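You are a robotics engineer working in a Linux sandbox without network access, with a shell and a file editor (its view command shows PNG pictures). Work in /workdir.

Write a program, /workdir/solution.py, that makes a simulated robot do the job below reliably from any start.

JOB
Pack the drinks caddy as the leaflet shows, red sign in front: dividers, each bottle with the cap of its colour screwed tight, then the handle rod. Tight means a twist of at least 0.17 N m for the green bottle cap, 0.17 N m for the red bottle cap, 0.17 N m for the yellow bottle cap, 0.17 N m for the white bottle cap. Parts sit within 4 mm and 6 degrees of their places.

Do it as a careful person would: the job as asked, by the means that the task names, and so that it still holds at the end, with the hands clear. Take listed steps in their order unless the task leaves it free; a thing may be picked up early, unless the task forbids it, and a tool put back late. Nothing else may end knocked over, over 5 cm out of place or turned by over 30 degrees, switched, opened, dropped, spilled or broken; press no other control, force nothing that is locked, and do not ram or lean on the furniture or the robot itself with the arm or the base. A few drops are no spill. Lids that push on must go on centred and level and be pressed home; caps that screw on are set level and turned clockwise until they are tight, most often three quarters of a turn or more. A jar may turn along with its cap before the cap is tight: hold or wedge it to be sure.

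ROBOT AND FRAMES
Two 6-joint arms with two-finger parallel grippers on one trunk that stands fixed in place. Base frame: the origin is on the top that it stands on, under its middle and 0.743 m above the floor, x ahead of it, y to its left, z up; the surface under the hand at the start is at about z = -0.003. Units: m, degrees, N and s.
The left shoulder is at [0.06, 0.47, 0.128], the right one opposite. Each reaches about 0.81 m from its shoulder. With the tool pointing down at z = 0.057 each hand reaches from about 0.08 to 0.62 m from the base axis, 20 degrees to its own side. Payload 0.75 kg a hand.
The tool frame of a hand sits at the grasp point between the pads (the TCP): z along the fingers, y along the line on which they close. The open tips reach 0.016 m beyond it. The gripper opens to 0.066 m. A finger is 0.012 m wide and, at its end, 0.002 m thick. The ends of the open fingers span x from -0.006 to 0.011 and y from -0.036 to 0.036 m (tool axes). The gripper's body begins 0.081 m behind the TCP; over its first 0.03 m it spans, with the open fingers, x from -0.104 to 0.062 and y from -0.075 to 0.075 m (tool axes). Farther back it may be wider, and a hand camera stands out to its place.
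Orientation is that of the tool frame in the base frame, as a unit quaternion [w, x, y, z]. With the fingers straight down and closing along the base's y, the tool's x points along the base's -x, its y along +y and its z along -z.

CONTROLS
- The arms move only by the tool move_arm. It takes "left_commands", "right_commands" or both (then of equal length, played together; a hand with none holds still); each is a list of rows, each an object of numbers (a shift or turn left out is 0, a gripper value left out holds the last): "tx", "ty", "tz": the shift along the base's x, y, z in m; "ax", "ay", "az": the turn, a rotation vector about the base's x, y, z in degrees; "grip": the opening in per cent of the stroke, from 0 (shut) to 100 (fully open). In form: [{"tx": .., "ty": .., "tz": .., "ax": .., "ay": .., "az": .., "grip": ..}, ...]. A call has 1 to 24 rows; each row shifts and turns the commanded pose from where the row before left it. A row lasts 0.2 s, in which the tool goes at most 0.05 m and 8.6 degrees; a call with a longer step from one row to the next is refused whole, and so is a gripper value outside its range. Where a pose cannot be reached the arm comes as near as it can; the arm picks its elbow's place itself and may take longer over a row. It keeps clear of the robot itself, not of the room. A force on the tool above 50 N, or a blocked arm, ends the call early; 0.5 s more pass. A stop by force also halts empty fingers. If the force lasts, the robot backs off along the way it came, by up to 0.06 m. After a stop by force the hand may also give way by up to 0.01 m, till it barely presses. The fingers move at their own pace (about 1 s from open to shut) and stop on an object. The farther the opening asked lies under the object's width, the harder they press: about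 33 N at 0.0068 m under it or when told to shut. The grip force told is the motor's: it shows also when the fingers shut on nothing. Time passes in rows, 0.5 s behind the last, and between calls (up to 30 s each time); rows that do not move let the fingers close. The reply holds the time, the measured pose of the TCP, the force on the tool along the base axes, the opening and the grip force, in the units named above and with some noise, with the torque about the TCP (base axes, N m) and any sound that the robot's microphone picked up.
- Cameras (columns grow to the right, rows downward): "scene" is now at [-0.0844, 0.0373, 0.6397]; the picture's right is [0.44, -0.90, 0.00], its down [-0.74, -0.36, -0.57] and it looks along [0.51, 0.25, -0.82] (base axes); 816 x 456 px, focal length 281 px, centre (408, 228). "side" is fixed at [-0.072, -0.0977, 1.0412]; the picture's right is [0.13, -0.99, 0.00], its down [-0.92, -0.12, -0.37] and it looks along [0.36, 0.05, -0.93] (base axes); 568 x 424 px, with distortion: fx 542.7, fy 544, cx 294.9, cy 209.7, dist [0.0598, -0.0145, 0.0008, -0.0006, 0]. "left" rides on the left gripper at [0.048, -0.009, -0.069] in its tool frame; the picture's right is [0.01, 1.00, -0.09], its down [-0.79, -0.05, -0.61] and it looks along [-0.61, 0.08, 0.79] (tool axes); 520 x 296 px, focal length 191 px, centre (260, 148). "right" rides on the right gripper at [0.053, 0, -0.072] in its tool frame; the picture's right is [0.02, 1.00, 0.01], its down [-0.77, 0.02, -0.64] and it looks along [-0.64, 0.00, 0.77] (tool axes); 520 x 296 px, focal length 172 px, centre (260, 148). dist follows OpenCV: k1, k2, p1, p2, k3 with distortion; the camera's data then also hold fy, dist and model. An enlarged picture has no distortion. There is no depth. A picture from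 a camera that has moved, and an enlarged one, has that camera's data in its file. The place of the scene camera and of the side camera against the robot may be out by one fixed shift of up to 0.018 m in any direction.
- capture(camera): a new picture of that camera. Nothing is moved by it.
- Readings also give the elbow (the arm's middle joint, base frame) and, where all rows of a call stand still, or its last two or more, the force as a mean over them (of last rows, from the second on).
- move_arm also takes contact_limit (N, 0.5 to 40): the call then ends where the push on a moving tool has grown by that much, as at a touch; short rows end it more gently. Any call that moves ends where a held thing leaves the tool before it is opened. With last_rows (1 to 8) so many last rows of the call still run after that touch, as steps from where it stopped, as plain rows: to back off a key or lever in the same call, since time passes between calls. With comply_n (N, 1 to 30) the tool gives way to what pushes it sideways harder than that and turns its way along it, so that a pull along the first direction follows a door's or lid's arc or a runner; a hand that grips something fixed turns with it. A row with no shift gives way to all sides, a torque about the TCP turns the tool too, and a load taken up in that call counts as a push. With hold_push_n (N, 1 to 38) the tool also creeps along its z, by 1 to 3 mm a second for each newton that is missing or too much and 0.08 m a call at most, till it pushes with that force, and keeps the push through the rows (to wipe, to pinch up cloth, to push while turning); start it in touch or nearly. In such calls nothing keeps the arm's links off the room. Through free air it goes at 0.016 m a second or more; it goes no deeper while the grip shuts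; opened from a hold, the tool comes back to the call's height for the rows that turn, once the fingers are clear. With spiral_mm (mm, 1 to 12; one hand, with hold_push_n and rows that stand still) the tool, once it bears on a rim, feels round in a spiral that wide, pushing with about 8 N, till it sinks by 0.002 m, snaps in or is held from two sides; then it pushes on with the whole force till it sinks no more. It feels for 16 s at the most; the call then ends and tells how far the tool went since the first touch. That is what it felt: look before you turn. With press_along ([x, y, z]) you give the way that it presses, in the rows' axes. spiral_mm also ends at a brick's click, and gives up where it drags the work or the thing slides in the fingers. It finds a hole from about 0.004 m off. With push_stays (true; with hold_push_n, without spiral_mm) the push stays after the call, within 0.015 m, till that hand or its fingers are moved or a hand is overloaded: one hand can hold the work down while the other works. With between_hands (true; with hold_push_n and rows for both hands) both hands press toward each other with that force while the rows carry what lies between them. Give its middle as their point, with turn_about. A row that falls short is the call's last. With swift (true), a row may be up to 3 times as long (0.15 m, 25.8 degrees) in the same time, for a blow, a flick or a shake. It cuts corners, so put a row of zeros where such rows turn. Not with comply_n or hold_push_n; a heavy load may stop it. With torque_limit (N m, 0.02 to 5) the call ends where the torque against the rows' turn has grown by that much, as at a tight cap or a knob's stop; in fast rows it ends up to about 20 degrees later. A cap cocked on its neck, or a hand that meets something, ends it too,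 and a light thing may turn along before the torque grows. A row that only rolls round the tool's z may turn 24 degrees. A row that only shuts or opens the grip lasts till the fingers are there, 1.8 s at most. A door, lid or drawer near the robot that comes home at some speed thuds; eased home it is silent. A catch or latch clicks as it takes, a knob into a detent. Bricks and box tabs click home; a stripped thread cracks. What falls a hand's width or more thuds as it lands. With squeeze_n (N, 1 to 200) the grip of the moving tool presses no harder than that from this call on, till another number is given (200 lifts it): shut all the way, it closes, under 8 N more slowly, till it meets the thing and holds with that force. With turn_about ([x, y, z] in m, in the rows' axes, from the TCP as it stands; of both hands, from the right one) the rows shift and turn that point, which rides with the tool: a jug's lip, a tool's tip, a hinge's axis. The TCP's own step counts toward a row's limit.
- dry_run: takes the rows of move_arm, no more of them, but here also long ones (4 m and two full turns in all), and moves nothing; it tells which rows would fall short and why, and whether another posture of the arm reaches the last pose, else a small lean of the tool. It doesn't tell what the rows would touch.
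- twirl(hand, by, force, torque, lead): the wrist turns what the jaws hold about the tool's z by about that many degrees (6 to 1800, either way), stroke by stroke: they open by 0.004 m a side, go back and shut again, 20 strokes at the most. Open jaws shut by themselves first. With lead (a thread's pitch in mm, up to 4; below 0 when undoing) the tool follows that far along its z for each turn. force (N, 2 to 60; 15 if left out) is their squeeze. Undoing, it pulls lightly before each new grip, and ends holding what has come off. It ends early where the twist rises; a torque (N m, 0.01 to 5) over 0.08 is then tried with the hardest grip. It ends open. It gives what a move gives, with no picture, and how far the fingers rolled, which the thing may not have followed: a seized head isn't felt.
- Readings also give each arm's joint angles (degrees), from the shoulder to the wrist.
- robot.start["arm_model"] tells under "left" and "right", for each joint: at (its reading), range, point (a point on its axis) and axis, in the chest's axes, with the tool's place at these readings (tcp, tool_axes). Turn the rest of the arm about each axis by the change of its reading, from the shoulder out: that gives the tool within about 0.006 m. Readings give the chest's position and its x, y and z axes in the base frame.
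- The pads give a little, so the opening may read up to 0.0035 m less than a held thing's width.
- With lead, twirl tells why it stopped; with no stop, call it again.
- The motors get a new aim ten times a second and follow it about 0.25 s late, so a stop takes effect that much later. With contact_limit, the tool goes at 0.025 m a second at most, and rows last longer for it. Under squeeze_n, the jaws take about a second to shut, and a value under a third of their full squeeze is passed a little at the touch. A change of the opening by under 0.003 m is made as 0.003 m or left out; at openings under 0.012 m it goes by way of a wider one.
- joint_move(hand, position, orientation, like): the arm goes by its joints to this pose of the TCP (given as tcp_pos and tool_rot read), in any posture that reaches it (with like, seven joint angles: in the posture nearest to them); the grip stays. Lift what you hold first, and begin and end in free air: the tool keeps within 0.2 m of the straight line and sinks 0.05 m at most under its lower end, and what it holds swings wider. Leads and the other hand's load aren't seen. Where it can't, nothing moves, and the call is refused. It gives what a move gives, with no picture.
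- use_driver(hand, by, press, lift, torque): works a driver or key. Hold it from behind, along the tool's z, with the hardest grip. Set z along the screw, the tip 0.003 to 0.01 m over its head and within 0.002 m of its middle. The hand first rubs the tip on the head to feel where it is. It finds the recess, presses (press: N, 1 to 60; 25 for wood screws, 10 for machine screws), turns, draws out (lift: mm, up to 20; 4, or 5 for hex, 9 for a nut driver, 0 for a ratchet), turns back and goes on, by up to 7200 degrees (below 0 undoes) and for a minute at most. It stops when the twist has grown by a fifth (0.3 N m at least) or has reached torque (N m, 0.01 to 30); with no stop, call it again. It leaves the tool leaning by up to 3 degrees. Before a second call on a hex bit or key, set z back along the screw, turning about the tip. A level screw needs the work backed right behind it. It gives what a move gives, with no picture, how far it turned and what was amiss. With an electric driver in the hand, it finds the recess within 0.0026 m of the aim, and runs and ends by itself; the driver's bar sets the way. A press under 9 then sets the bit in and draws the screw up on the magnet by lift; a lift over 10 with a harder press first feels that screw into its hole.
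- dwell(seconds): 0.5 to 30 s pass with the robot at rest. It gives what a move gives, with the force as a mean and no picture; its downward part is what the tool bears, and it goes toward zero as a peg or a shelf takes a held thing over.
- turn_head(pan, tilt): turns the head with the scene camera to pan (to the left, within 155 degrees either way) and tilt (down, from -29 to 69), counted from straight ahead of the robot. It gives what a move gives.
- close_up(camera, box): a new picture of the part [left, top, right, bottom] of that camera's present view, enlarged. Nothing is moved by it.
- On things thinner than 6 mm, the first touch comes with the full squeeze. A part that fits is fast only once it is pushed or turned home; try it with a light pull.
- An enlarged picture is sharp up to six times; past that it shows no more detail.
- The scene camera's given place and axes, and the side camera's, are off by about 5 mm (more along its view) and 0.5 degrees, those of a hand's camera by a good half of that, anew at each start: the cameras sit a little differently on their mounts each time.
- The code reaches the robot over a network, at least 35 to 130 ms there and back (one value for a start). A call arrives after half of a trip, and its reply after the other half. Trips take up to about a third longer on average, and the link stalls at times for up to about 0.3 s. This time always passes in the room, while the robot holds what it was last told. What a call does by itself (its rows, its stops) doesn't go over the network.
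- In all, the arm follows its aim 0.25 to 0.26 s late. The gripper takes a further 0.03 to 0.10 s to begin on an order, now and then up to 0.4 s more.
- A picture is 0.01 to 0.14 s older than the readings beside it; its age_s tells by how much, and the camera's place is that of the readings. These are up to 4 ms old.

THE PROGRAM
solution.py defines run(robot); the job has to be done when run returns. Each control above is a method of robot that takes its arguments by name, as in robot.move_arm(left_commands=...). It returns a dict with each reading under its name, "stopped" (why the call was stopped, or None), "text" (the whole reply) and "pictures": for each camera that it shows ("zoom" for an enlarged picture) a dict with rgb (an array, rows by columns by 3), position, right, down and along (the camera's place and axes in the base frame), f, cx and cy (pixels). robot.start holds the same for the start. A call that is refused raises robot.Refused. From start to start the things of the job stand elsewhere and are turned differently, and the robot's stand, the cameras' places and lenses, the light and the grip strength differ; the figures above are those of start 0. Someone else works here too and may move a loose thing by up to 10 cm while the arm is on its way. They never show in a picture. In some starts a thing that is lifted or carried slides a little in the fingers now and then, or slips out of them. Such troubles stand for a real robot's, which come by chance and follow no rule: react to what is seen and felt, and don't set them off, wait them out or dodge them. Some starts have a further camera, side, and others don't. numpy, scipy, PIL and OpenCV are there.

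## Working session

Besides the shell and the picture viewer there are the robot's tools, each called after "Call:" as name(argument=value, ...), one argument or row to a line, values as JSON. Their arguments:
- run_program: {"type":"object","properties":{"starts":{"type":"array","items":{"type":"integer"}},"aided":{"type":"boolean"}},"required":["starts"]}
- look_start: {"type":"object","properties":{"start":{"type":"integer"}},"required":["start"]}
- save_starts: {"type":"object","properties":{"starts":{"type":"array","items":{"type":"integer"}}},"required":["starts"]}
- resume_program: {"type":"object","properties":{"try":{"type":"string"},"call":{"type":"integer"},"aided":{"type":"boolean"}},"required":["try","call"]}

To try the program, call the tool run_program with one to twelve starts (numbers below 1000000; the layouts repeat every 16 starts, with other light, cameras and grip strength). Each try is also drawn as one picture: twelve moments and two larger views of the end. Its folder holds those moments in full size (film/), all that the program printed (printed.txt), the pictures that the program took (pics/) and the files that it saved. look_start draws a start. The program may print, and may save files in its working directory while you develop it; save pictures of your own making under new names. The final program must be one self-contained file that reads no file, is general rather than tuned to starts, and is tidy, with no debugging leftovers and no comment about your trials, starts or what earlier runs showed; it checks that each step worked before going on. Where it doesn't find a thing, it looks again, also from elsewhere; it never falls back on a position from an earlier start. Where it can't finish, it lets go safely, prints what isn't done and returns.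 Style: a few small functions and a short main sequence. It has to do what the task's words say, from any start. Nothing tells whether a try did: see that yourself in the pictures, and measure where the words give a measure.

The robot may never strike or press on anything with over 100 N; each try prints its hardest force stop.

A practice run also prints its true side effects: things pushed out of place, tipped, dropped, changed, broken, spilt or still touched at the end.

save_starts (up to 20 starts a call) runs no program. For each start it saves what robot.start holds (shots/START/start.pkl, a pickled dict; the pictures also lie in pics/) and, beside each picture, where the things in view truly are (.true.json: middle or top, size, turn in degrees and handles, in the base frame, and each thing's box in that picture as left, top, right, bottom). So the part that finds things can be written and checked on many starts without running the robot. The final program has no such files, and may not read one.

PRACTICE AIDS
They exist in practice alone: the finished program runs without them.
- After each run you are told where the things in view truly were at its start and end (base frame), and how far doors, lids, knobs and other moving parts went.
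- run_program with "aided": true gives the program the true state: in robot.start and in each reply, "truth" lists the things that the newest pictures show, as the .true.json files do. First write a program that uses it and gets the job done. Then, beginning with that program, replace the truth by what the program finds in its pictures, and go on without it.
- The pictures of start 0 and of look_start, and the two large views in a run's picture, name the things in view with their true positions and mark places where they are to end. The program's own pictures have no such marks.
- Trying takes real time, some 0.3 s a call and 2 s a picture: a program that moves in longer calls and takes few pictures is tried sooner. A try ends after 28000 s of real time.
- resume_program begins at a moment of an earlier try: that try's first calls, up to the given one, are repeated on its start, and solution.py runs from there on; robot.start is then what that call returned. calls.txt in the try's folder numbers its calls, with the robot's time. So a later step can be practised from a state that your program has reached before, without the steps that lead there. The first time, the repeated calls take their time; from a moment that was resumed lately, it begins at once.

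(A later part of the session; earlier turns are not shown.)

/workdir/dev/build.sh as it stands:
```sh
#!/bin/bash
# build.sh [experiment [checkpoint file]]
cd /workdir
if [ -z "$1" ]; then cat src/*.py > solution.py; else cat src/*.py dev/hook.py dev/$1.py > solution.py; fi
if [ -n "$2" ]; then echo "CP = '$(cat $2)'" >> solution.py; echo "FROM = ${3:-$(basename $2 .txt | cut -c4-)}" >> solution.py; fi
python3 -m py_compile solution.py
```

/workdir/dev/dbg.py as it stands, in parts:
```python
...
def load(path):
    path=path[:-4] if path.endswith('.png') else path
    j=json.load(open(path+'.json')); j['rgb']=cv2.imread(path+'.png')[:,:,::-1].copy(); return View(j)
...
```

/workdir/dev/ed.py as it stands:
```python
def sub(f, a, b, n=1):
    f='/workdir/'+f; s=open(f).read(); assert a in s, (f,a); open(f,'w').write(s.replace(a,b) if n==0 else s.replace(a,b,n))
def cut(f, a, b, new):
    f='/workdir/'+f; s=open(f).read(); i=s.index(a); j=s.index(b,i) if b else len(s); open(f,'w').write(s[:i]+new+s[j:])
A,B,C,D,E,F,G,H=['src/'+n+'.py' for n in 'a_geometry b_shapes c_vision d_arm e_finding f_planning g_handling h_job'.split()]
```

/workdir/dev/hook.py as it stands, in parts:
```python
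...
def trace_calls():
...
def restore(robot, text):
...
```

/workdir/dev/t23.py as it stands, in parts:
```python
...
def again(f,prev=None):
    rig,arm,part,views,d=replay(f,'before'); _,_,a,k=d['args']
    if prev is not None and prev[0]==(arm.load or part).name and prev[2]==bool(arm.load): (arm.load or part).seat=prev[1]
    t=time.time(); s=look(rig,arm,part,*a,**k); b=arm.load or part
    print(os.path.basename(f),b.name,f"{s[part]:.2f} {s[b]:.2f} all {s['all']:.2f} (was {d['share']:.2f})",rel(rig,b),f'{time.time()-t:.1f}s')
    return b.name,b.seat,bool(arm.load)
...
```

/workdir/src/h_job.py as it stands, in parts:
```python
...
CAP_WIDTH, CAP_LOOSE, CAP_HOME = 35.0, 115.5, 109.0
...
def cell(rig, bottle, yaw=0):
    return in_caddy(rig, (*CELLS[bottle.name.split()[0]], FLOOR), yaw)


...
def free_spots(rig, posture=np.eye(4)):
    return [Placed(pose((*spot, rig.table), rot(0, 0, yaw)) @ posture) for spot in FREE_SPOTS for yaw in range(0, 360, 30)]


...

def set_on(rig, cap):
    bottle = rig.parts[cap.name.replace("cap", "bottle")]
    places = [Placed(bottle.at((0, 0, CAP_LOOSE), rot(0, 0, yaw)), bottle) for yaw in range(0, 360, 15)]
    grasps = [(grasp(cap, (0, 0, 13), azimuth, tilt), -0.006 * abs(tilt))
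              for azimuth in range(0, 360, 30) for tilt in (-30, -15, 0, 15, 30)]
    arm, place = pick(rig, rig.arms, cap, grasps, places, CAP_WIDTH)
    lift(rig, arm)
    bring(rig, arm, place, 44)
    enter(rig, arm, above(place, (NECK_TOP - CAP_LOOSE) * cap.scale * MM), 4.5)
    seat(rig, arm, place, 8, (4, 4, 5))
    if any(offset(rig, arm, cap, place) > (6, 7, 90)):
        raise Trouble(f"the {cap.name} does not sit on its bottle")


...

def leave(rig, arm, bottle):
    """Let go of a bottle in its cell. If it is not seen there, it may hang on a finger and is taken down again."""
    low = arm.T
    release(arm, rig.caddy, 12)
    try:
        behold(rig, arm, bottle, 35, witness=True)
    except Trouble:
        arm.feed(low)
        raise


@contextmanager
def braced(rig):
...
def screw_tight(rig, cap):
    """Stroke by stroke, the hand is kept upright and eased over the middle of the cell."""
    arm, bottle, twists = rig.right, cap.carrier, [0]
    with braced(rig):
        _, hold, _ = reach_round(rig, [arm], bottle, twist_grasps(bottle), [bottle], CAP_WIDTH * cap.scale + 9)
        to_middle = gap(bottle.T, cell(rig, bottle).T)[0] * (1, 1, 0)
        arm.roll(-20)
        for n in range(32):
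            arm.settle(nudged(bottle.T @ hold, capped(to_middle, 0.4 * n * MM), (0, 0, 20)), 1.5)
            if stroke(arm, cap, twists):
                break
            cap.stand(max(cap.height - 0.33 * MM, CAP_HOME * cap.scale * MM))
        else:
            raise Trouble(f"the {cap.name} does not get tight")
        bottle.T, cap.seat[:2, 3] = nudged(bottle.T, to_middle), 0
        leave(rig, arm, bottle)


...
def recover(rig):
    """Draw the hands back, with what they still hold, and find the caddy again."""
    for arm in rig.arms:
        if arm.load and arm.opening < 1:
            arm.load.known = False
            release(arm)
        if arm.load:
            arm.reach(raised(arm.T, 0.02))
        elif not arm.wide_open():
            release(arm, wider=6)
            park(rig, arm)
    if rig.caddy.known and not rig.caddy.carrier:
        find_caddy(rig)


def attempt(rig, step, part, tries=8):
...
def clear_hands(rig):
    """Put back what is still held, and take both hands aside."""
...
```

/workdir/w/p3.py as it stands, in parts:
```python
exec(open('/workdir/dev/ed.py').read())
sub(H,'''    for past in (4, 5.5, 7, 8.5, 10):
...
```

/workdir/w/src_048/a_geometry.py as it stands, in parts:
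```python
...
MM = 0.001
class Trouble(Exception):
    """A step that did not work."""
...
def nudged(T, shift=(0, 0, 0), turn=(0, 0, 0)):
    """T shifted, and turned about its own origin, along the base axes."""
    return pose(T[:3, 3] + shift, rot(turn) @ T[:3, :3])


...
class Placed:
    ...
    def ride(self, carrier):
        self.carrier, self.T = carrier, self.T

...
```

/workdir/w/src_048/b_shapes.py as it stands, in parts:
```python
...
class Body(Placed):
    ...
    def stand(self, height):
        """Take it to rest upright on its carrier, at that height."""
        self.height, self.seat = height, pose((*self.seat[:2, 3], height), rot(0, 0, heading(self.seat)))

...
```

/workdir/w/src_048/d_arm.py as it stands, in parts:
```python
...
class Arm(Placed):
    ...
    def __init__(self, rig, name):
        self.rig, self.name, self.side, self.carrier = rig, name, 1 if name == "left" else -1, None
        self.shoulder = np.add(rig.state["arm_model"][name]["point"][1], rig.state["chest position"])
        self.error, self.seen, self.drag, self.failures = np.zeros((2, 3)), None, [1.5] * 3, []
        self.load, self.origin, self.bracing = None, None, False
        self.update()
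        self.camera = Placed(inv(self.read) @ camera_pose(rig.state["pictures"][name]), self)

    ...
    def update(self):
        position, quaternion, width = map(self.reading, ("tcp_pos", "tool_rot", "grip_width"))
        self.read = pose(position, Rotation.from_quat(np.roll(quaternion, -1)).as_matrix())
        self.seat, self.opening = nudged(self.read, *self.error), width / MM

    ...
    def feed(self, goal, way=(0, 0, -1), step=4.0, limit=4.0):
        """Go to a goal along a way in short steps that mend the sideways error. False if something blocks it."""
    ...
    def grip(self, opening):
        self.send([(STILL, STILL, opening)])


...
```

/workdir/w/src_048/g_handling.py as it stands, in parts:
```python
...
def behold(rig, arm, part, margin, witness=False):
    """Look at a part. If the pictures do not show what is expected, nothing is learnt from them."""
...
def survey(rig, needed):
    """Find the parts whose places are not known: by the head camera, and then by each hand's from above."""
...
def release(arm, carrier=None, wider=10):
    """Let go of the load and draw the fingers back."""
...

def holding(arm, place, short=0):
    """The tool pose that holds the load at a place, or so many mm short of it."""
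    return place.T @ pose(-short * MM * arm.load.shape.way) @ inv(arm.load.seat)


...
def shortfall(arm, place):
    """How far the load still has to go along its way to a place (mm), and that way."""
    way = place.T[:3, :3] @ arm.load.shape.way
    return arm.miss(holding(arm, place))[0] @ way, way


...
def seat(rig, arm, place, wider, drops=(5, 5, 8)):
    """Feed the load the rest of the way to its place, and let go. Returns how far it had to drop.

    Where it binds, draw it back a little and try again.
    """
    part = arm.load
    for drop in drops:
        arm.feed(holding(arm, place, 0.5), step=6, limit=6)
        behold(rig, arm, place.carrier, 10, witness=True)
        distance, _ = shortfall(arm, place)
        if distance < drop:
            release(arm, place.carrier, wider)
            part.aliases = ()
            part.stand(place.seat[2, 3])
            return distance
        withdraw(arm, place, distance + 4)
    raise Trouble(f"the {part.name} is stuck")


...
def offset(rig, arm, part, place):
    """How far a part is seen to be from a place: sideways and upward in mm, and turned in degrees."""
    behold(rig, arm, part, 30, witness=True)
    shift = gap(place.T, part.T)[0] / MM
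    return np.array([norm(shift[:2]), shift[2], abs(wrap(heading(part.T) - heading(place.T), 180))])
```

```bash
cd /workdir; cp -r src w/src_051; python3 - <<'E'
exec(open('/workdir/dev/ed.py').read())
sub(G,'''    if arm.load:
        arm.load.ride(carrier)
''','''    if arm.load:
        arm.last_seat = arm.load.seat
        arm.load.ride(carrier)
''')
sub(D,"self.load, self.origin, self.bracing = None, None, False","self.load, self.last_seat, self.origin, self.bracing = None, None, None, False")
sub(G,'''    """How far a part is seen to be from a place: sideways and upward in mm, and turned in degrees."""
    behold(rig, arm, part, 30, witness=True)
''','''    """How far a part that was let go is seen to be from a place: sideways and upward in mm, and turned in degrees.

    If it is not seen, it may cling to a finger: the fingers shut to feel for it, and so hold it again.
    """
    try:
        behold(rig, arm, part, 30, witness=True)
    except Trouble:
        arm.grip(0)
        if arm.opening > 2:
            arm.load, part.carrier, part.seat = part, arm, arm.last_seat
        raise
''')
sub(H,'''def set_on(rig, cap):
    bottle = rig.parts[cap.name.replace("cap", "bottle")]
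''','''def set_on(rig, cap):
    """Set a cap level on its bottle. One that cannot be made out there, time and again, is looked for elsewhere."""
    bottle = rig.parts[cap.name.replace("cap", "bottle")]
    if cap.carrier is bottle and rig.retries > 2:
        cap.carrier, cap.known = None, False
        survey(rig, [cap])
''')
E
cat > dev/e21.py <<'E'
trace_calls()
@guarded
def run(robot):
    rig = restore(robot, CP)
    rig.state.update({k: v for k, v in robot.start.items() if k != 'pictures'})
    arm, cap, bottle = rig.left, rig.parts['green cap'], rig.parts['green bottle']
    arm.last_seat, arm.origin = cap.seat, free_spots(rig)[-1]; cap.ride(bottle); arm.load = None
    cap.stand(CAP_LOOSE * cap.scale * MM)
    for a in rig.arms: a.update()
    def first(rig, cap):
        return set_on(rig, cap) if rig.retries else offset(rig, arm, cap, cap)
    try:
        attempt(rig, first, cap)
    except Trouble as t: print('Stopped', t)
    clear_hands(rig)
E
python3 -c "
import pickle;open('w/cp_99.txt','w').write(pickle.load(open('runs/051_start76/k152.pkl','rb'))['after'])"; dev/build.sh e21 w/cp_99.txt 7
```

```text
(no output)
```

Call:
resume_program(
  try="051_start76",
  call=598,
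)

```text
start 76: the program ran to its end; ended at 840 s after 46 calls; force stops 0; side effects: none; picture: runs/052_start76/film.png
truly, at the start (base frame, m): drinks caddy middle [0.174, -0.051, 0.09], turned -133.0 degrees; long pale divider middle [0.232, 0.264, 0.038], turned -167.0 degrees; short dark divider middle [0.247, 0.2, 0.038], turned 51.0 degrees; cane juice bottle middle [0.44, -0.003, 0.061], turned -45.0 degrees; rose drink bottle middle [0.368, -0.082, 0.061], turned -61.0 degrees; turmeric drink bottle middle [0.431, -0.079, 0.061], turned 33.0 degrees; coconut milk bottle middle [0.373, -0.015, 0.061], turned -85.0 degrees; handle rod middle [0.217, 0.329, 0.024], turned -167.0 degrees; green bottle cap middle [0.25, 0.127, 0.015], turned -106.0 degrees; red bottle cap middle [0.285, 0.156, 0.015], turned -163.0 degrees; yellow bottle cap middle [0.346, 0.161, 0.015], turned 50.0 degrees; white bottle cap middle [0.186, 0.133, 0.015], turned -76.0 degrees; packed snack box middle [0.557, 0.25, 0.225], turned -80.0 degrees; bottle tray middle [0.403, -0.054, 0.005], turned -82.0 degrees; packed snack box middle [0.567, 0.249, 0.171], turned -83.0 degrees; divider board middle [0.24, 0.232, 0.01], turned 13.0 degrees
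truly, at the end (base frame, m): drinks caddy middle [0.18, -0.033, 0.09], turned -88.0 degrees; long pale divider middle [0.179, -0.033, 0.035], turned 92.0 degrees; short dark divider middle [0.179, -0.033, 0.035], turned -178.0 degrees; cane juice bottle middle [0.15, -0.003, 0.063], turned -88.0 degrees; rose drink bottle middle [0.156, -0.064, 0.063], turned -87.0 degrees; turmeric drink bottle middle [0.206, -0.002, 0.063], turned 90.0 degrees; coconut milk bottle middle [0.207, -0.059, 0.063], turned 90.0 degrees; handle rod middle [0.216, 0.331, 0.024], turned -167.0 degrees; green bottle cap middle [0.15, -0.003, 0.122], turned 108.0 degrees; red bottle cap middle [0.284, 0.159, 0.016], turned -163.0 degrees; yellow bottle cap middle [0.345, 0.163, 0.016], turned 49.0 degrees; white bottle cap middle [0.185, 0.135, 0.016], turned -76.0 degrees; divider board middle [0.239, 0.234, 0.01], turned 13.0 degrees
```

```bash
cd /workdir; cut -c1-250 runs/052_start76/log.txt; tail -48 runs/052_start76/calls.txt | tr '\n' ';'
```

```text
#597 v2 look left green cap 0.38  corr [-0.48  0.21 -0.07] [-0.1  -0.24  0.19] 3s
Trouble: the green cap is not as expected.
#601 v3 caddy [179.21 -40.29  -1.52] -88.3 moved [-0.15 -0.03  0.03] [-0.01 -0.02 -0.09] None
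#605 v5 look left caddy 0.67 load 0.62 est [-16.1  -38.23 168.21 -59.12] corr [ 0.07  0.8  -0.77] [-0.13 -0.2   0.08] 2s
   #608 feed True 8.5,11.1,4.8 F4.1 | 2.6,4.6,6.9 F6.6 | -0.5,-0.6,1.1 F6.9 turn [-0.4  -0.42 -0.08]
#610 v7 look left green bottle 0.72 load 0.68 est [-29.51 -23.65 166.9  -59.43] corr [-0.34  0.01 -0.1 ] [-0.04 -0.06  0.01] 2s
   #619 feed True -0.4,0.1,-16.3 F1.7 | -0.7,-0.4,-14.6 F1.9 | -0.6,-0.5,-10.5 F1.7 | -0.8,-0.6,-7.9 F0.5 | -0.9,-0.1,-7.4 F1.9 | 0.8,-0.2,-5.9 F2.2 | 0.7,-0.3,-1.8 F2.6 | 2.1,-0.1,-1.0 F-0.8 | 0.3,-0.3,2.5 F-1.0 turn [-0.09 -0.32 -0.04]
#621 v9 look left green bottle 0.73 load 0.67 est [-29.31 -24.43 144.34 -59.34] corr [-0.22 -0.35  0.76] [ 0.16  0.01 -0.35] 2s
   #623 feed True 0.2,0.9,-5.9 F2.8 | -0.5,-0.2,1.0 F2.4 turn [-0.37 -0.06  0.33]
#625 v11 look left green bottle 0.74 load 0.69 est [-29.24 -23.36 135.73 -59.31] corr [ 0.11 -0.23  0.25] [ 0.06 -0.05 -0.07] 2s
   #627 feed True -1.1,-0.1,-2.0 F2.6 | -1.0,0.3,3.6 F2.0 turn [-0.04  0.   -0.2 ]
#629 v13 look left caddy 0.64 load 0.68 est [-28.89 -23.3  123.27 -59.02] corr [ 0.13  0.07 -0.67] [ 0.11 -0.05 -0.11] 2s
   #629 feed True  turn [-0.19  0.1  -0.18]
#631 v15 look left green bottle 0.72 load 0.68 est [-28.94 -23.3  123.07 -59.02] corr [-0.18 -0.07  0.02] [-0.02  0.08  0.13] 4s
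#635 v17 look left green cap 0.70  corr [-0.45  0.5   0.43] [-0.16 -0.1   0.34] 2s
597 791.7 s move_arm;598 792.7 s move_arm;599 792.8 s close_up;600 793.0 s close_up;601 795.8 s move_arm;602 796.5 s move_arm;603 796.7 s close_up;604 797.1 s close_up;605 800.5 s move_arm;606 801.5 s move_arm;607 801.6 s close_up;608 801.8 s close_up;609 803.8 s move_arm;610 804.8 s move_arm;611 805.9 s move_arm;612 806.0 s close_up;613 806.1 s close_up;614 808.0 s move_arm;615 808.8 s move_arm;616 809.6 s move_arm;617 810.4 s move_arm;618 811.2 s move_arm;619 812.1 s move_arm;620 812.9 s move_arm;621 813.8 s move_arm;622 814.6 s move_arm;623 814.7 s close_up;624 814.8 s close_up;625 816.6 s move_arm;626 817.4 s move_arm;627 817.5 s close_up;628 817.6 s close_up;629 819.5 s move_arm;630 820.3 s move_arm;631 820.4 s close_up;632 820.5 s close_up;633 821.9 s close_up;634 822.0 s close_up;635 825.4 s move_arm;636 826.8 s move_arm;637 826.9 s close_up;638 827.0 s close_up;639 829.5 s move_arm;640 831.0 s move_arm;641 832.7 s move_arm;642 837.1 s move_arm;643 837.9 s move_arm;644 839.5 s move_arm;
```

```bash
cd /workdir; python3 - <<'E'
exec(open('/workdir/dev/ed.py').read())
sub(G,'''        arm.last_seat = arm.load.seat
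''','')
sub(D,"self.load, self.last_seat, self.origin, self.bracing = None, None, None, False","self.load, self.origin, self.bracing = None, None, False")
sub(G,'''    """How far a part that was let go is seen to be from a place: sideways and upward in mm, and turned in degrees.

    If it is not seen, it may cling to a finger: the fingers shut to feel for it, and so hold it again.
    """
    try:
        behold(rig, arm, part, 30, witness=True)
    except Trouble:
        arm.grip(0)
        if arm.opening > 2:
            arm.load, part.carrier, part.seat = part, arm, arm.last_seat
        raise
''','''    """How far a part is seen to be from a place: sideways and upward in mm, and turned in degrees."""
    behold(rig, arm, part, 30, witness=True)
''')
sub(G,'''def holding(arm, place, short=0):''','''def clings(arm):
    """Shut the fingers to feel whether what they let go has come along on one of them. If not, they open again."""
    opening = arm.opening
    arm.grip(0)
    if arm.opening > 1:
        return True
    arm.grip(opening)
    return False


def holding(arm, place, short=0):''')
sub(G,'''        distance, _ = shortfall(arm, place)
        if distance < drop:
            release(arm, place.carrier, wider)
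''','''        distance, in_hand = shortfall(arm, place)[0], part.seat
        if distance < drop:
            release(arm, place.carrier, wider)
            if clings(arm):
                arm.load, part.carrier, part.seat = part, arm, in_hand
                raise Trouble(f"the {part.name} clings to a finger")
''')
cut(H,'def leave(rig, arm, bottle):','@contextmanager','''def leave_bottle(rig, arm):
    """Let go of a bottle in its cell. If it comes along, it is taken down again."""
    low = arm.T
    for _ in range(3):
        release(arm, rig.caddy, 12)
        if not clings(arm):
            return
        arm.feed(low)
    raise Trouble("the bottle clings to a finger")


''')
sub(H,'''        bottle.T, cap.seat[:2, 3] = nudged(bottle.T, to_middle), 0
        leave(rig, arm, bottle)
''','''        leave_bottle(rig, arm)
        bottle.T, cap.seat[:2, 3] = nudged(bottle.T, to_middle), 0
        behold(rig, arm, bottle, 35)
''')
sub(H,"            leave(rig, arm, bottle)\n","            leave_bottle(rig, arm)\n")
E
diff -r w/src_051 src; grep -h "^grip" runs/05*/log.txt runs/048*/log.txt | awk '$2<8{print $2}' | sort -n | uniq -c | tr '\n' ' '; dev/build.sh e10; (OMP_NUM_THREADS=1 python3 dev/mock.py 3 | tail -3) & OMP_NUM_THREADS=1 python3 dev/mock.py 12 | tail -3; wait
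```

```text
diff -r w/src_051/g_handling.py src/g_handling.py
211a212,221
> def clings(arm):
>     """Shut the fingers to feel whether what they let go has come along on one of them. If not, they open again."""
>     opening = arm.opening
>     arm.grip(0)
>     if arm.opening > 1:
>         return True
>     arm.grip(opening)
>     return False
> 
> 
287c297
<         distance, _ = shortfall(arm, place)
---
>         distance, in_hand = shortfall(arm, place)[0], part.seat
289a300,302
>             if clings(arm):
>                 arm.load, part.carrier, part.seat = part, arm, in_hand
>                 raise Trouble(f"the {part.name} clings to a finger")
diff -r w/src_051/h_job.py src/h_job.py
147a148
>     """Set a cap level on its bottle. One that cannot be made out there, time and again, is looked for elsewhere."""
148a150,152
>     if cap.carrier is bottle and rig.retries > 2:
>         cap.carrier, cap.known = None, False
>         survey(rig, [cap])
191,192c195,196
< def leave(rig, arm, bottle):
<     """Let go of a bottle in its cell. If it is not seen there, it may hang on a finger and is taken down again."""
---
> def leave_bottle(rig, arm):
>     """Let go of a bottle in its cell. If it comes along, it is taken down again."""
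194,197c198,201
<     release(arm, rig.caddy, 12)
<     try:
<         behold(rig, arm, bottle, 35, witness=True)
<     except Trouble:
---
>     for _ in range(3):
>         release(arm, rig.caddy, 12)
>         if not clings(arm):
>             return
199c203
<         raise
---
>     raise Trouble("the bottle clings to a finger")
237a242
>         leave_bottle(rig, arm)
239c244
<         leave(rig, arm, bottle)
---
>         behold(rig, arm, bottle, 35)
253c258
<             leave(rig, arm, bottle)
---
>             leave_bottle(rig, arm)
      2 0.0       8 3.7      20 3.8      10 3.9      10 4.0 12 calls 1065 3 12 13 18 9 11 9 29 17 15 17 16 {('left', None, 'yellow bottle'): (3.4, 639), ('right', None, 'yellow cap'): (2.3, 682), ('right', None, 'white cap'): (3.5, 755), ('right', None, 'red cap'): (2.6, 919)} []
3 calls 1072 3 13 14 18 10 10 10 31 22 17 18 18 {('left', None, 'caddy'): (2.7, 1030)} []
```

Call:
run_program(
  starts=[84,85,86,87,88,89,90,91,92,93,94,95],
)

```text
start 84: the program ran to its end; ended at 2018 s after 1920 calls; force stops 0; side effects: none; picture: runs/053_start84/film.png
truly, at the start (base frame, m): drinks caddy middle [0.233, -0.001, 0.087], turned -91.0 degrees; long pale divider middle [0.252, 0.296, 0.036], turned -174.0 degrees; short dark divider middle [0.258, 0.23, 0.036], turned 99.0 degrees; cane juice bottle middle [0.393, -0.082, 0.058], turned 5.0 degrees; rose drink bottle middle [0.454, -0.054, 0.058], turned 38.0 degrees; turmeric drink bottle middle [0.484, 0.011, 0.058], turned -94.0 degrees; coconut milk bottle middle [0.389, 0.022, 0.058], turned -129.0 degrees; handle rod middle [0.221, 0.353, 0.019], turned -6.0 degrees; green bottle cap middle [0.201, 0.137, 0.013], turned -11.0 degrees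; red bottle cap middle [0.33, 0.201, 0.013], turned -7.0 degrees; yellow bottle cap middle [0.29, 0.168, 0.013], turned -68.0 degrees; white bottle cap middle [0.248, 0.151, 0.013], turned 42.0 degrees; bottle tray middle [0.425, -0.018, 0.002], turned -85.0 degrees; divider board middle [0.255, 0.263, 0.008], turned 6.0 degrees; packed snack box middle [0.616, 0.276, 0.228], turned -68.0 degrees; packed snack box middle [0.627, 0.278, 0.17], turned -71.0 degrees
truly, at the end (base frame, m): drinks caddy middle [0.179, -0.038, 0.087], turned -89.0 degrees; long pale divider middle [0.179, -0.039, 0.033], turned 91.0 degrees; short dark divider middle [0.179, -0.039, 0.033], turned 0.0 degrees; cane juice bottle middle [0.155, -0.011, 0.06], turned 92.0 degrees; rose drink bottle middle [0.155, -0.068, 0.06], turned -88.0 degrees; turmeric drink bottle middle [0.205, -0.01, 0.06], turned -91.0 degrees; coconut milk bottle middle [0.204, -0.068, 0.06], turned -93.0 degrees; handle rod middle [0.179, -0.038, 0.161], turned 90.0 degrees; green bottle cap middle [0.155, -0.011, 0.113], turned 172.0 degrees; red bottle cap middle [0.155, -0.068, 0.113], turned -168.0 degrees; yellow bottle cap middle [0.205, -0.01, 0.113], turned -142.0 degrees; white bottle cap middle [0.204, -0.068, 0.113], turned 130.0 degrees; divider board middle [0.256, 0.266, 0.008], turned 6.0 degrees

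start 85: the program ran to its end; ended at 1336 s after 1190 calls; force stops 0; side effects: none; picture: runs/053_start85/film.png
truly, at the start (base frame, m): drinks caddy middle [0.208, -0.042, 0.082], turned -23.0 degrees; long pale divider middle [0.24, 0.286, 0.032], turned -172.0 degrees; short dark divider middle [0.255, 0.202, 0.032], turned 141.0 degrees; cane juice bottle middle [0.362, 0.012, 0.054], turned -91.0 degrees; rose drink bottle middle [0.373, -0.065, 0.054], turned -62.0 degrees; turmeric drink bottle middle [0.438, 0.0, 0.054], turned -148.0 degrees; coconut milk bottle middle [0.455, -0.089, 0.054], turned -1.0 degrees; handle rod middle [0.256, 0.332, 0.018], turned 179.0 degrees; green bottle cap middle [0.226, 0.157, 0.01], turned 124.0 degrees; red bottle cap middle [0.322, 0.122, 0.01], turned 93.0 degrees; yellow bottle cap middle [0.173, 0.135, 0.01], turned -76.0 degrees; white bottle cap middle [0.277, 0.118, 0.01], turned 100.0 degrees; bottle tray middle [0.403, -0.032, -0.001], turned -91.0 degrees; divider board middle [0.255, 0.235, 0.004], turned -1.0 degrees; packed snack box middle [0.59, 0.257, 0.219], turned -85.0 degrees; packed snack box middle [0.6, 0.256, 0.165], turned -88.0 degrees
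truly, at the end (base frame, m): drinks caddy middle [0.188, 0.067, 0.089], turned -116.0 degrees; long pale divider middle [0.189, 0.071, 0.036], turned 64.0 degrees; short dark divider middle [0.189, 0.071, 0.036], turned 155.0 degrees; cane juice bottle middle [0.181, 0.102, 0.065], turned -115.0 degrees; rose drink bottle middle [0.157, 0.052, 0.061], turned 61.0 degrees; turmeric drink bottle middle [0.223, 0.084, 0.064], turned -111.0 degrees; coconut milk bottle middle [0.197, 0.03, 0.059], turned -120.0 degrees; handle rod middle [0.256, 0.332, 0.018], turned 179.0 degrees; green bottle cap middle [0.181, 0.097, 0.122], turned 72.0 degrees; red bottle cap middle [0.157, 0.047, 0.119], turned 155.0 degrees; yellow bottle cap middle [0.223, 0.079, 0.122], turned 52.0 degrees; white bottle cap middle [0.197, 0.025, 0.118], turned 176.0 degrees; divider board middle [0.255, 0.235, 0.004], turned -1.0 degrees

start 86: the program ran to its end; ended at 2375 s after 2102 calls; force stops 0; side effects: none; picture: runs/053_start86/film.png
truly, at the start (base frame, m): drinks caddy middle [0.229, -0.027, 0.093], turned 142.0 degrees; long pale divider middle [0.324, 0.283, 0.038], turned 40.0 degrees; short dark divider middle [0.31, 0.208, 0.038], turned 179.0 degrees; cane juice bottle middle [0.417, -0.087, 0.062], turned 93.0 degrees; rose drink bottle middle [0.487, 0.006, 0.062], turned -83.0 degrees; turmeric drink bottle middle [0.429, -0.008, 0.062], turned 89.0 degrees; coconut milk bottle middle [0.483, -0.078, 0.062], turned -154.0 degrees; handle rod middle [0.311, 0.351, 0.022], turned 179.0 degrees; green bottle cap middle [0.216, 0.149, 0.013], turned -88.0 degrees; red bottle cap middle [0.27, 0.148, 0.013], turned 130.0 degrees; yellow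 bottle cap middle [0.394, 0.112, 0.013], turned 39.0 degrees; white bottle cap middle [0.341, 0.147, 0.013], turned -55.0 degrees; divider board middle [0.31, 0.244, 0.007], turned -1.0 degrees; bottle tray middle [0.455, -0.045, 0.001], turned -87.0 degrees; packed snack box middle [0.639, 0.24, 0.218], turned -87.0 degrees; packed snack box middle [0.649, 0.238, 0.166], turned -90.0 degrees
truly, at the end (base frame, m): drinks caddy middle [0.186, -0.036, 0.093], turned -88.0 degrees; long pale divider middle [0.186, -0.035, 0.035], turned 92.0 degrees; short dark divider middle [0.186, -0.036, 0.035], turned -179.0 degrees; cane juice bottle middle [0.158, -0.004, 0.064], turned 97.0 degrees; rose drink bottle middle [0.162, -0.067, 0.064], turned 95.0 degrees; turmeric drink bottle middle [0.211, -0.004, 0.064], turned 88.0 degrees; coconut milk bottle middle [0.214, -0.066, 0.064], turned 91.0 degrees; handle rod middle [0.186, -0.034, 0.174], turned 92.0 degrees; green bottle cap middle [0.158, -0.004, 0.122], turned -155.0 degrees; red bottle cap middle [0.162, -0.067, 0.122], turned 49.0 degrees; yellow bottle cap middle [0.211, -0.004, 0.122], turned 125.0 degrees; white bottle cap middle [0.214, -0.066, 0.122], turned 92.0 degrees; divider board middle [0.31, 0.246, 0.007], turned -1.0 degrees

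start 87: the program ran to its end; ended at 1968 s after 1820 calls; force stops 0; side effects: none; picture: runs/053_start87/film.png
truly, at the start (base frame, m): drinks caddy middle [0.163, -0.04, 0.092], turned -57.0 degrees; long pale divider middle [0.249, 0.29, 0.04], turned -180.0 degrees; short dark divider middle [0.25, 0.224, 0.04], turned -180.0 degrees; cane juice bottle middle [0.417, -0.046, 0.064], turned -55.0 degrees; rose drink bottle middle [0.394, -0.103, 0.064], turned -8.0 degrees; turmeric drink bottle middle [0.332, -0.007, 0.064], turned -74.0 degrees; coconut milk bottle middle [0.317, -0.087, 0.064], turned 61.0 degrees; handle rod middle [0.249, 0.357, 0.026], turned -180.0 degrees; green bottle cap middle [0.348, 0.153, 0.018], turned 126.0 degrees; red bottle cap middle [0.297, 0.149, 0.018], turned -78.0 degrees; yellow bottle cap middle [0.146, 0.153, 0.018], turned -176.0 degrees; white bottle cap middle [0.221, 0.17, 0.018], turned -70.0 degrees; divider board middle [0.25, 0.257, 0.012], turned 0.0 degrees; packed snack box middle [0.57, 0.265, 0.229], turned -76.0 degrees; packed snack box middle [0.581, 0.265, 0.173], turned -79.0 degrees; bottle tray middle [0.366, -0.061, 0.007], turned -96.0 degrees
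truly, at the end (base frame, m): drinks caddy middle [0.201, -0.035, 0.092], turned -90.0 degrees; long pale divider middle [0.2, -0.035, 0.037], turned 90.0 degrees; short dark divider middle [0.2, -0.035, 0.037], turned -179.0 degrees; cane juice bottle middle [0.176, -0.007, 0.065], turned -90.0 degrees; rose drink bottle middle [0.177, -0.064, 0.065], turned -88.0 degrees; turmeric drink bottle middle [0.227, -0.006, 0.065], turned -89.0 degrees; coconut milk bottle middle [0.226, -0.064, 0.065], turned -92.0 degrees; handle rod middle [0.201, -0.037, 0.167], turned -90.0 degrees; green bottle cap middle [0.176, -0.007, 0.119], turned -95.0 degrees; red bottle cap middle [0.177, -0.064, 0.119], turned 105.0 degrees; yellow bottle cap middle [0.227, -0.006, 0.119], turned 107.0 degrees; white bottle cap middle [0.226, -0.064, 0.119], turned -173.0 degrees; divider board middle [0.25, 0.259, 0.012], turned 1.0 degrees; bottle tray middle [0.366, -0.061, 0.007], turned -96.0 degrees

start 88: the program ran to its end; ended at 2218 s after 2225 calls; force stops 0; side effects: none; picture: runs/053_start88/film.png
truly, at the start (base frame, m): drinks caddy middle [0.196, -0.048, 0.092], turned -76.0 degrees; long pale divider middle [0.292, 0.277, 0.04], turned 0.0 degrees; short dark divider middle [0.293, 0.211, 0.04], turned -31.0 degrees; cane juice bottle middle [0.395, -0.1, 0.063], turned 86.0 degrees; rose drink bottle middle [0.489, -0.092, 0.063], turned 28.0 degrees; turmeric drink bottle middle [0.488, -0.018, 0.063], turned 91.0 degrees; coconut milk bottle middle [0.391, -0.035, 0.063], turned -94.0 degrees; handle rod middle [0.291, 0.344, 0.025], turned 1.0 degrees; green bottle cap middle [0.316, 0.152, 0.017], turned 86.0 degrees; red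 bottle cap middle [0.274, 0.127, 0.017], turned 117.0 degrees; yellow bottle cap middle [0.362, 0.155, 0.017], turned 17.0 degrees; white bottle cap middle [0.219, 0.154, 0.017], turned 134.0 degrees; bottle tray middle [0.431, -0.062, 0.006], turned -88.0 degrees; divider board middle [0.292, 0.244, 0.011], turned 1.0 degrees; leaflet middle [0.643, -0.135, 0.131], turned -87.0 degrees; packed snack box middle [0.65, 0.257, 0.224], turned -85.0 degrees
truly, at the end (base frame, m): drinks caddy middle [0.18, -0.038, 0.092], turned -88.0 degrees; long pale divider middle [0.18, -0.037, 0.037], turned -88.0 degrees; short dark divider middle [0.18, -0.038, 0.037], turned -179.0 degrees; cane juice bottle middle [0.155, -0.008, 0.064], turned 91.0 degrees; rose drink bottle middle [0.159, -0.066, 0.064], turned -91.0 degrees; turmeric drink bottle middle [0.204, -0.008, 0.064], turned 91.0 degrees; coconut milk bottle middle [0.205, -0.067, 0.064], turned 89.0 degrees; handle rod middle [0.18, -0.036, 0.168], turned -88.0 degrees; green bottle cap middle [0.155, -0.008, 0.118], turned 83.0 degrees; red bottle cap middle [0.159, -0.066, 0.118], turned -129.0 degrees; yellow bottle cap middle [0.204, -0.008, 0.118], turned -18.0 degrees; white bottle cap middle [0.205, -0.067, 0.118], turned -96.0 degrees; divider board middle [0.292, 0.247, 0.011], turned 1.0 degrees

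start 89: the program ran to its end; ended at 1867 s after 1849 calls; force stops 0; side effects: none; picture: runs/053_start89/film.png
truly, at the start (base frame, m): drinks caddy middle [0.261, -0.075, 0.089], turned -69.0 degrees; long pale divider middle [0.268, 0.274, 0.034], turned -172.0 degrees; short dark divider middle [0.287, 0.207, 0.034], turned 57.0 degrees; cane juice bottle middle [0.402, -0.073, 0.058], turned 122.0 degrees; rose drink bottle middle [0.456, 0.002, 0.058], turned 123.0 degrees; turmeric drink bottle middle [0.475, -0.058, 0.058], turned 17.0 degrees; coconut milk bottle middle [0.373, 0.007, 0.058], turned -154.0 degrees; handle rod middle [0.258, 0.343, 0.019], turned -172.0 degrees; green bottle cap middle [0.363, 0.131, 0.01], turned 151.0 degrees; red bottle cap middle [0.216, 0.107, 0.01], turned -2.0 degrees; yellow bottle cap middle [0.315, 0.129, 0.01], turned -70.0 degrees; white bottle cap middle [0.261, 0.132, 0.01], turned 160.0 degrees; divider board middle [0.273, 0.239, 0.004], turned 8.0 degrees; bottle tray middle [0.419, -0.032, -0.002], turned -75.0 degrees; packed snack box middle [0.614, 0.278, 0.216], turned -97.0 degrees; packed snack box middle [0.624, 0.274, 0.163], turned -99.0 degrees
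truly, at the end (base frame, m): drinks caddy middle [0.189, -0.041, 0.089], turned -92.0 degrees; long pale divider middle [0.189, -0.04, 0.031], turned 88.0 degrees; short dark divider middle [0.189, -0.041, 0.031], turned -2.0 degrees; cane juice bottle middle [0.166, -0.009, 0.06], turned 89.0 degrees; rose drink bottle middle [0.163, -0.073, 0.06], turned 86.0 degrees; turmeric drink bottle middle [0.217, -0.012, 0.06], turned 87.0 degrees; coconut milk bottle middle [0.214, -0.072, 0.06], turned 88.0 degrees; handle rod middle [0.189, -0.042, 0.168], turned -92.0 degrees; green bottle cap middle [0.166, -0.009, 0.117], turned -157.0 degrees; red bottle cap middle [0.163, -0.073, 0.117], turned 105.0 degrees; yellow bottle cap middle [0.217, -0.012, 0.117], turned 19.0 degrees; white bottle cap middle [0.214, -0.072, 0.117], turned -31.0 degrees; divider board middle [0.273, 0.24, 0.004], turned 8.0 degrees

start 90: the program ran to its end; ended at 1961 s after 1961 calls; force stops 0; side effects: none; picture: runs/053_start90/film.png
truly, at the start (base frame, m): drinks caddy middle [0.203, -0.024, 0.086], turned -71.0 degrees; long pale divider middle [0.282, 0.245, 0.035], turned 179.0 degrees; short dark divider middle [0.277, 0.198, 0.035], turned -142.0 degrees; cane juice bottle middle [0.447, -0.032, 0.058], turned -78.0 degrees; rose drink bottle middle [0.376, -0.027, 0.058], turned 79.0 degrees; turmeric drink bottle middle [0.465, -0.104, 0.058], turned -163.0 degrees; coconut milk bottle middle [0.379, -0.104, 0.058], turned 104.0 degrees; handle rod middle [0.264, 0.323, 0.021], turned 180.0 degrees; green bottle cap middle [0.192, 0.109, 0.013], turned -88.0 degrees; red bottle cap middle [0.348, 0.147, 0.013], turned 40.0 degrees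; yellow bottle cap middle [0.295, 0.153, 0.013], turned -81.0 degrees; white bottle cap middle [0.257, 0.11, 0.013], turned -53.0 degrees; bottle tray middle [0.429, -0.074, 0.003], turned -85.0 degrees; divider board middle [0.263, 0.226, 0.007], turned 0.0 degrees; packed snack box middle [0.618, 0.268, 0.22], turned -86.0 degrees; packed snack box middle [0.629, 0.267, 0.168], turned -88.0 degrees
truly, at the end (base frame, m): drinks caddy middle [0.184, -0.038, 0.086], turned -90.0 degrees; long pale divider middle [0.184, -0.037, 0.032], turned -90.0 degrees; short dark divider middle [0.184, -0.037, 0.032], turned 0.0 degrees; cane juice bottle middle [0.161, -0.009, 0.059], turned -89.0 degrees; rose drink bottle middle [0.16, -0.065, 0.059], turned -88.0 degrees; turmeric drink bottle middle [0.211, -0.011, 0.059], turned -90.0 degrees; coconut milk bottle middle [0.208, -0.067, 0.059], turned -91.0 degrees; handle rod middle [0.184, -0.038, 0.16], turned -90.0 degrees; green bottle cap middle [0.161, -0.009, 0.112], turned 63.0 degrees; red bottle cap middle [0.16, -0.065, 0.112], turned -17.0 degrees; yellow bottle cap middle [0.211, -0.011, 0.112], turned 5.0 degrees; white bottle cap middle [0.208, -0.067, 0.112], turned 63.0 degrees; divider board middle [0.263, 0.228, 0.007], turned 0.0 degrees

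start 91: the program ran to its end; ended at 2048 s after 1933 calls; force stops 0; side effects: none; picture: runs/053_start91/film.png
truly, at the start (base frame, m): drinks caddy middle [0.199, -0.02, 0.095], turned -109.0 degrees; long pale divider middle [0.298, 0.272, 0.041], turned -169.0 degrees; short dark divider middle [0.297, 0.227, 0.041], turned 158.0 degrees; cane juice bottle middle [0.366, 0.001, 0.065], turned -3.0 degrees; rose drink bottle middle [0.37, -0.081, 0.065], turned -175.0 degrees; turmeric drink bottle middle [0.455, -0.053, 0.065], turned -11.0 degrees; coconut milk bottle middle [0.458, 0.03, 0.065], turned 133.0 degrees; handle rod middle [0.281, 0.364, 0.026], turned -173.0 degrees; green bottle cap middle [0.269, 0.177, 0.018], turned -125.0 degrees; red bottle cap middle [0.243, 0.131, 0.018], turned -35.0 degrees; yellow bottle cap middle [0.342, 0.143, 0.018], turned -44.0 degrees; white bottle cap middle [0.369, 0.182, 0.018], turned 98.0 degrees; divider board middle [0.293, 0.261, 0.012], turned 7.0 degrees; packed snack box middle [0.611, 0.271, 0.233], turned -82.0 degrees; bottle tray middle [0.425, -0.021, 0.006], turned -87.0 degrees; packed snack box middle [0.623, 0.27, 0.174], turned -84.0 degrees
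truly, at the end (base frame, m): drinks caddy middle [0.177, -0.042, 0.095], turned -90.0 degrees; long pale divider middle [0.177, -0.042, 0.038], turned 90.0 degrees; short dark divider middle [0.177, -0.042, 0.038], turned 0.0 degrees; cane juice bottle middle [0.153, -0.01, 0.067], turned -90.0 degrees; rose drink bottle middle [0.152, -0.072, 0.067], turned 91.0 degrees; turmeric drink bottle middle [0.204, -0.014, 0.067], turned 89.0 degrees; coconut milk bottle middle [0.203, -0.073, 0.067], turned 87.0 degrees; handle rod middle [0.177, -0.044, 0.174], turned 90.0 degrees; green bottle cap middle [0.153, -0.01, 0.123], turned -110.0 degrees; red bottle cap middle [0.152, -0.072, 0.123], turned 42.0 degrees; yellow bottle cap middle [0.204, -0.014, 0.123], turned -120.0 degrees; white bottle cap middle [0.203, -0.073, 0.123], turned 94.0 degrees; divider board middle [0.293, 0.261, 0.012], turned 7.0 degrees; red checked towel middle [0.115, -0.68, 0.022], its own corners [[0.207, -0.622, 0.009], [0.144, -0.703, 0.0], [0.027, -0.773, 0.0], [0.145, -0.625, 0.019]], 20% lying open

start 92: the program ran to its end; ended at 1983 s after 1864 calls; force stops 0; side effects: none; picture: runs/053_start92/film.png
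truly, at the start (base frame, m): drinks caddy middle [0.174, -0.051, 0.09], turned -133.0 degrees; long pale divider middle [0.232, 0.264, 0.038], turned -167.0 degrees; short dark divider middle [0.247, 0.2, 0.038], turned 51.0 degrees; cane juice bottle middle [0.44, -0.003, 0.061], turned -45.0 degrees; rose drink bottle middle [0.368, -0.082, 0.061], turned -61.0 degrees; turmeric drink bottle middle [0.431, -0.079, 0.061], turned 33.0 degrees; coconut milk bottle middle [0.373, -0.015, 0.061], turned -85.0 degrees; handle rod middle [0.217, 0.329, 0.024], turned -167.0 degrees; green bottle cap middle [0.25, 0.127, 0.015], turned -106.0 degrees; red bottle cap middle [0.285, 0.156, 0.015], turned -163.0 degrees; yellow bottle cap middle [0.346, 0.161, 0.015], turned 50.0 degrees; white bottle cap middle [0.186, 0.133, 0.015], turned -76.0 degrees; packed snack box middle [0.557, 0.25, 0.225], turned -80.0 degrees; bottle tray middle [0.403, -0.054, 0.005], turned -82.0 degrees; packed snack box middle [0.567, 0.249, 0.171], turned -83.0 degrees; divider board middle [0.24, 0.232, 0.01], turned 13.0 degrees
truly, at the end (base frame, m): drinks caddy middle [0.185, -0.039, 0.09], turned -94.0 degrees; long pale divider middle [0.185, -0.038, 0.035], turned 86.0 degrees; short dark divider middle [0.185, -0.038, 0.035], turned -4.0 degrees; cane juice bottle middle [0.163, -0.01, 0.063], turned -94.0 degrees; rose drink bottle middle [0.158, -0.066, 0.063], turned -92.0 degrees; turmeric drink bottle middle [0.211, -0.012, 0.063], turned 84.0 degrees; coconut milk bottle middle [0.208, -0.07, 0.063], turned 86.0 degrees; handle rod middle [0.185, -0.041, 0.165], turned -94.0 degrees; green bottle cap middle [0.163, -0.01, 0.116], turned 115.0 degrees; red bottle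 cap middle [0.158, -0.066, 0.116], turned 104.0 degrees; yellow bottle cap middle [0.211, -0.012, 0.116], turned 69.0 degrees; white bottle cap middle [0.208, -0.07, 0.116], turned -109.0 degrees; divider board middle [0.239, 0.234, 0.01], turned 13.0 degrees

start 93: the program ran to its end; ended at 1985 s after 1850 calls; force stops 0; side effects: none; picture: runs/053_start93/film.png
truly, at the start (base frame, m): drinks caddy middle [0.257, -0.048, 0.091], turned 98.0 degrees; long pale divider middle [0.278, 0.249, 0.039], turned 148.0 degrees; short dark divider middle [0.274, 0.182, 0.039], turned 177.0 degrees; cane juice bottle middle [0.39, -0.106, 0.062], turned -160.0 degrees; rose drink bottle middle [0.472, -0.112, 0.062], turned -135.0 degrees; turmeric drink bottle middle [0.488, -0.043, 0.062], turned -39.0 degrees; coconut milk bottle middle [0.422, -0.034, 0.062], turned 1.0 degrees; handle rod middle [0.281, 0.316, 0.024], turned 177.0 degrees; green bottle cap middle [0.303, 0.128, 0.016], turned -159.0 degrees; red bottle cap middle [0.249, 0.128, 0.016], turned -8.0 degrees; yellow bottle cap middle [0.347, 0.099, 0.016], turned -142.0 degrees; white bottle cap middle [0.2, 0.104, 0.016], turned -126.0 degrees; divider board middle [0.276, 0.216, 0.01], turned -3.0 degrees; packed snack box middle [0.635, 0.213, 0.226], turned -83.0 degrees; bottle tray middle [0.438, -0.069, 0.005], turned -108.0 degrees; packed snack box middle [0.645, 0.212, 0.171], turned -86.0 degrees
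truly, at the end (base frame, m): drinks caddy middle [0.183, -0.043, 0.091], turned -93.0 degrees; long pale divider middle [0.182, -0.043, 0.036], turned 87.0 degrees; short dark divider middle [0.182, -0.043, 0.036], turned -2.0 degrees; cane juice bottle middle [0.159, -0.013, 0.064], turned -92.0 degrees; rose drink bottle middle [0.156, -0.072, 0.064], turned 85.0 degrees; turmeric drink bottle middle [0.208, -0.015, 0.064], turned 85.0 degrees; coconut milk bottle middle [0.207, -0.074, 0.064], turned -94.0 degrees; handle rod middle [0.183, -0.038, 0.167], turned 87.0 degrees; green bottle cap middle [0.159, -0.013, 0.118], turned -16.0 degrees; red bottle cap middle [0.156, -0.072, 0.118], turned 120.0 degrees; yellow bottle cap middle [0.208, -0.015, 0.118], turned -45.0 degrees; white bottle cap middle [0.207, -0.074, 0.118], turned -112.0 degrees; divider board middle [0.276, 0.216, 0.01], turned -3.0 degrees

start 94: the program ran to its end; ended at 2166 s after 2102 calls; force stops 0; side effects: none; picture: runs/053_start94/film.png
truly, at the start (base frame, m): drinks caddy middle [0.184, -0.022, 0.094], turned -99.0 degrees; long pale divider middle [0.285, 0.261, 0.038], turned 179.0 degrees; short dark divider middle [0.29, 0.203, 0.038], turned 179.0 degrees; cane juice bottle middle [0.414, -0.181, 0.063], turned 159.0 degrees; rose drink bottle middle [0.341, -0.073, 0.063], turned 83.0 degrees; turmeric drink bottle middle [0.425, -0.095, 0.063], turned -85.0 degrees; coconut milk bottle middle [0.341, -0.164, 0.063], turned -106.0 degrees; handle rod middle [0.286, 0.332, 0.023], turned 179.0 degrees; green bottle cap middle [0.206, 0.117, 0.014], turned -13.0 degrees; red bottle cap middle [0.377, 0.108, 0.014], turned -76.0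 degrees; yellow bottle cap middle [0.269, 0.105, 0.014], turned -133.0 degrees; white bottle cap middle [0.314, 0.14, 0.014], turned -108.0 degrees; bottle tray middle [0.381, -0.118, 0.001], turned -96.0 degrees; divider board middle [0.285, 0.225, 0.008], turned -1.0 degrees; packed snack box middle [0.613, 0.192, 0.223], turned -93.0 degrees; leaflet middle [0.596, -0.261, 0.121], turned -90.0 degrees
truly, at the end (base frame, m): drinks caddy middle [0.191, -0.042, 0.094], turned -93.0 degrees; long pale divider middle [0.192, -0.042, 0.035], turned 87.0 degrees; short dark divider middle [0.192, -0.042, 0.035], turned 177.0 degrees; cane juice bottle middle [0.167, -0.008, 0.065], turned 88.0 degrees; rose drink bottle middle [0.162, -0.073, 0.065], turned -92.0 degrees; turmeric drink bottle middle [0.218, -0.012, 0.065], turned -96.0 degrees; coconut milk bottle middle [0.217, -0.076, 0.065], turned 85.0 degrees; handle rod middle [0.191, -0.044, 0.175], turned 87.0 degrees; green bottle cap middle [0.167, -0.008, 0.123], turned -139.0 degrees; red bottle cap middle [0.162, -0.073, 0.123], turned -96.0 degrees; yellow bottle cap middle [0.218, -0.012, 0.123], turned -72.0 degrees; white bottle cap middle [0.217, -0.076, 0.123], turned 93.0 degrees; divider board middle [0.285, 0.224, 0.008], turned -1.0 degrees; red checked towel middle [0.012, -0.686, 0.017], its own corners [[0.112, -0.642, 0.005], [0.038, -0.713, -0.005], [-0.088, -0.766, -0.005], [0.05, -0.636, 0.014]], 20% lying open; bottle tray middle [0.381, -0.118, 0.001], turned -96.0 degrees

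start 95: the program ran to its end; ended at 1888 s after 1845 calls; force stops 0; side effects: none; picture: runs/053_start95/film.png
truly, at the start (base frame, m): drinks caddy middle [0.151, -0.071, 0.091], turned 95.0 degrees; long pale divider middle [0.293, 0.222, 0.035], turned 169.0 degrees; short dark divider middle [0.285, 0.14, 0.035], turned 118.0 degrees; cane juice bottle middle [0.449, -0.073, 0.059], turned 107.0 degrees; rose drink bottle middle [0.345, -0.142, 0.059], turned -42.0 degrees; turmeric drink bottle middle [0.361, -0.063, 0.059], turned 105.0 degrees; coconut milk bottle middle [0.43, -0.147, 0.059], turned 29.0 degrees; handle rod middle [0.306, 0.293, 0.019], turned -11.0 degrees; green bottle cap middle [0.158, 0.115, 0.01], turned 124.0 degrees; red bottle cap middle [0.285, 0.05, 0.01], turned -55.0 degrees; yellow bottle cap middle [0.247, 0.081, 0.01], turned -22.0 degrees; white bottle cap middle [0.34, 0.075, 0.01], turned 97.0 degrees; divider board middle [0.286, 0.186, 0.004], turned -11.0 degrees; bottle tray middle [0.386, -0.114, -0.003], turned -100.0 degrees; leaflet middle [0.59, -0.222, 0.127], turned -95.0 degrees; packed snack box middle [0.639, 0.139, 0.222], turned -92.0 degrees
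truly, at the end (base frame, m): drinks caddy middle [0.183, -0.045, 0.091], turned -91.0 degrees; long pale divider middle [0.182, -0.045, 0.032], turned 89.0 degrees; short dark divider middle [0.183, -0.045, 0.032], turned -1.0 degrees; cane juice bottle middle [0.157, -0.014, 0.062], turned 90.0 degrees; rose drink bottle middle [0.156, -0.077, 0.062], turned -90.0 degrees; turmeric drink bottle middle [0.21, -0.014, 0.062], turned 86.0 degrees; coconut milk bottle middle [0.21, -0.076, 0.062], turned -92.0 degrees; handle rod middle [0.183, -0.046, 0.173], turned -91.0 degrees; green bottle cap middle [0.157, -0.014, 0.12], turned -20.0 degrees; red bottle cap middle [0.156, -0.077, 0.12], turned 88.0 degrees; yellow bottle cap middle [0.21, -0.014, 0.12], turned -145.0 degrees; white bottle cap middle [0.21, -0.076, 0.12], turned 6.0 degrees; divider board middle [0.286, 0.186, 0.004], turned -11.0 degrees
```

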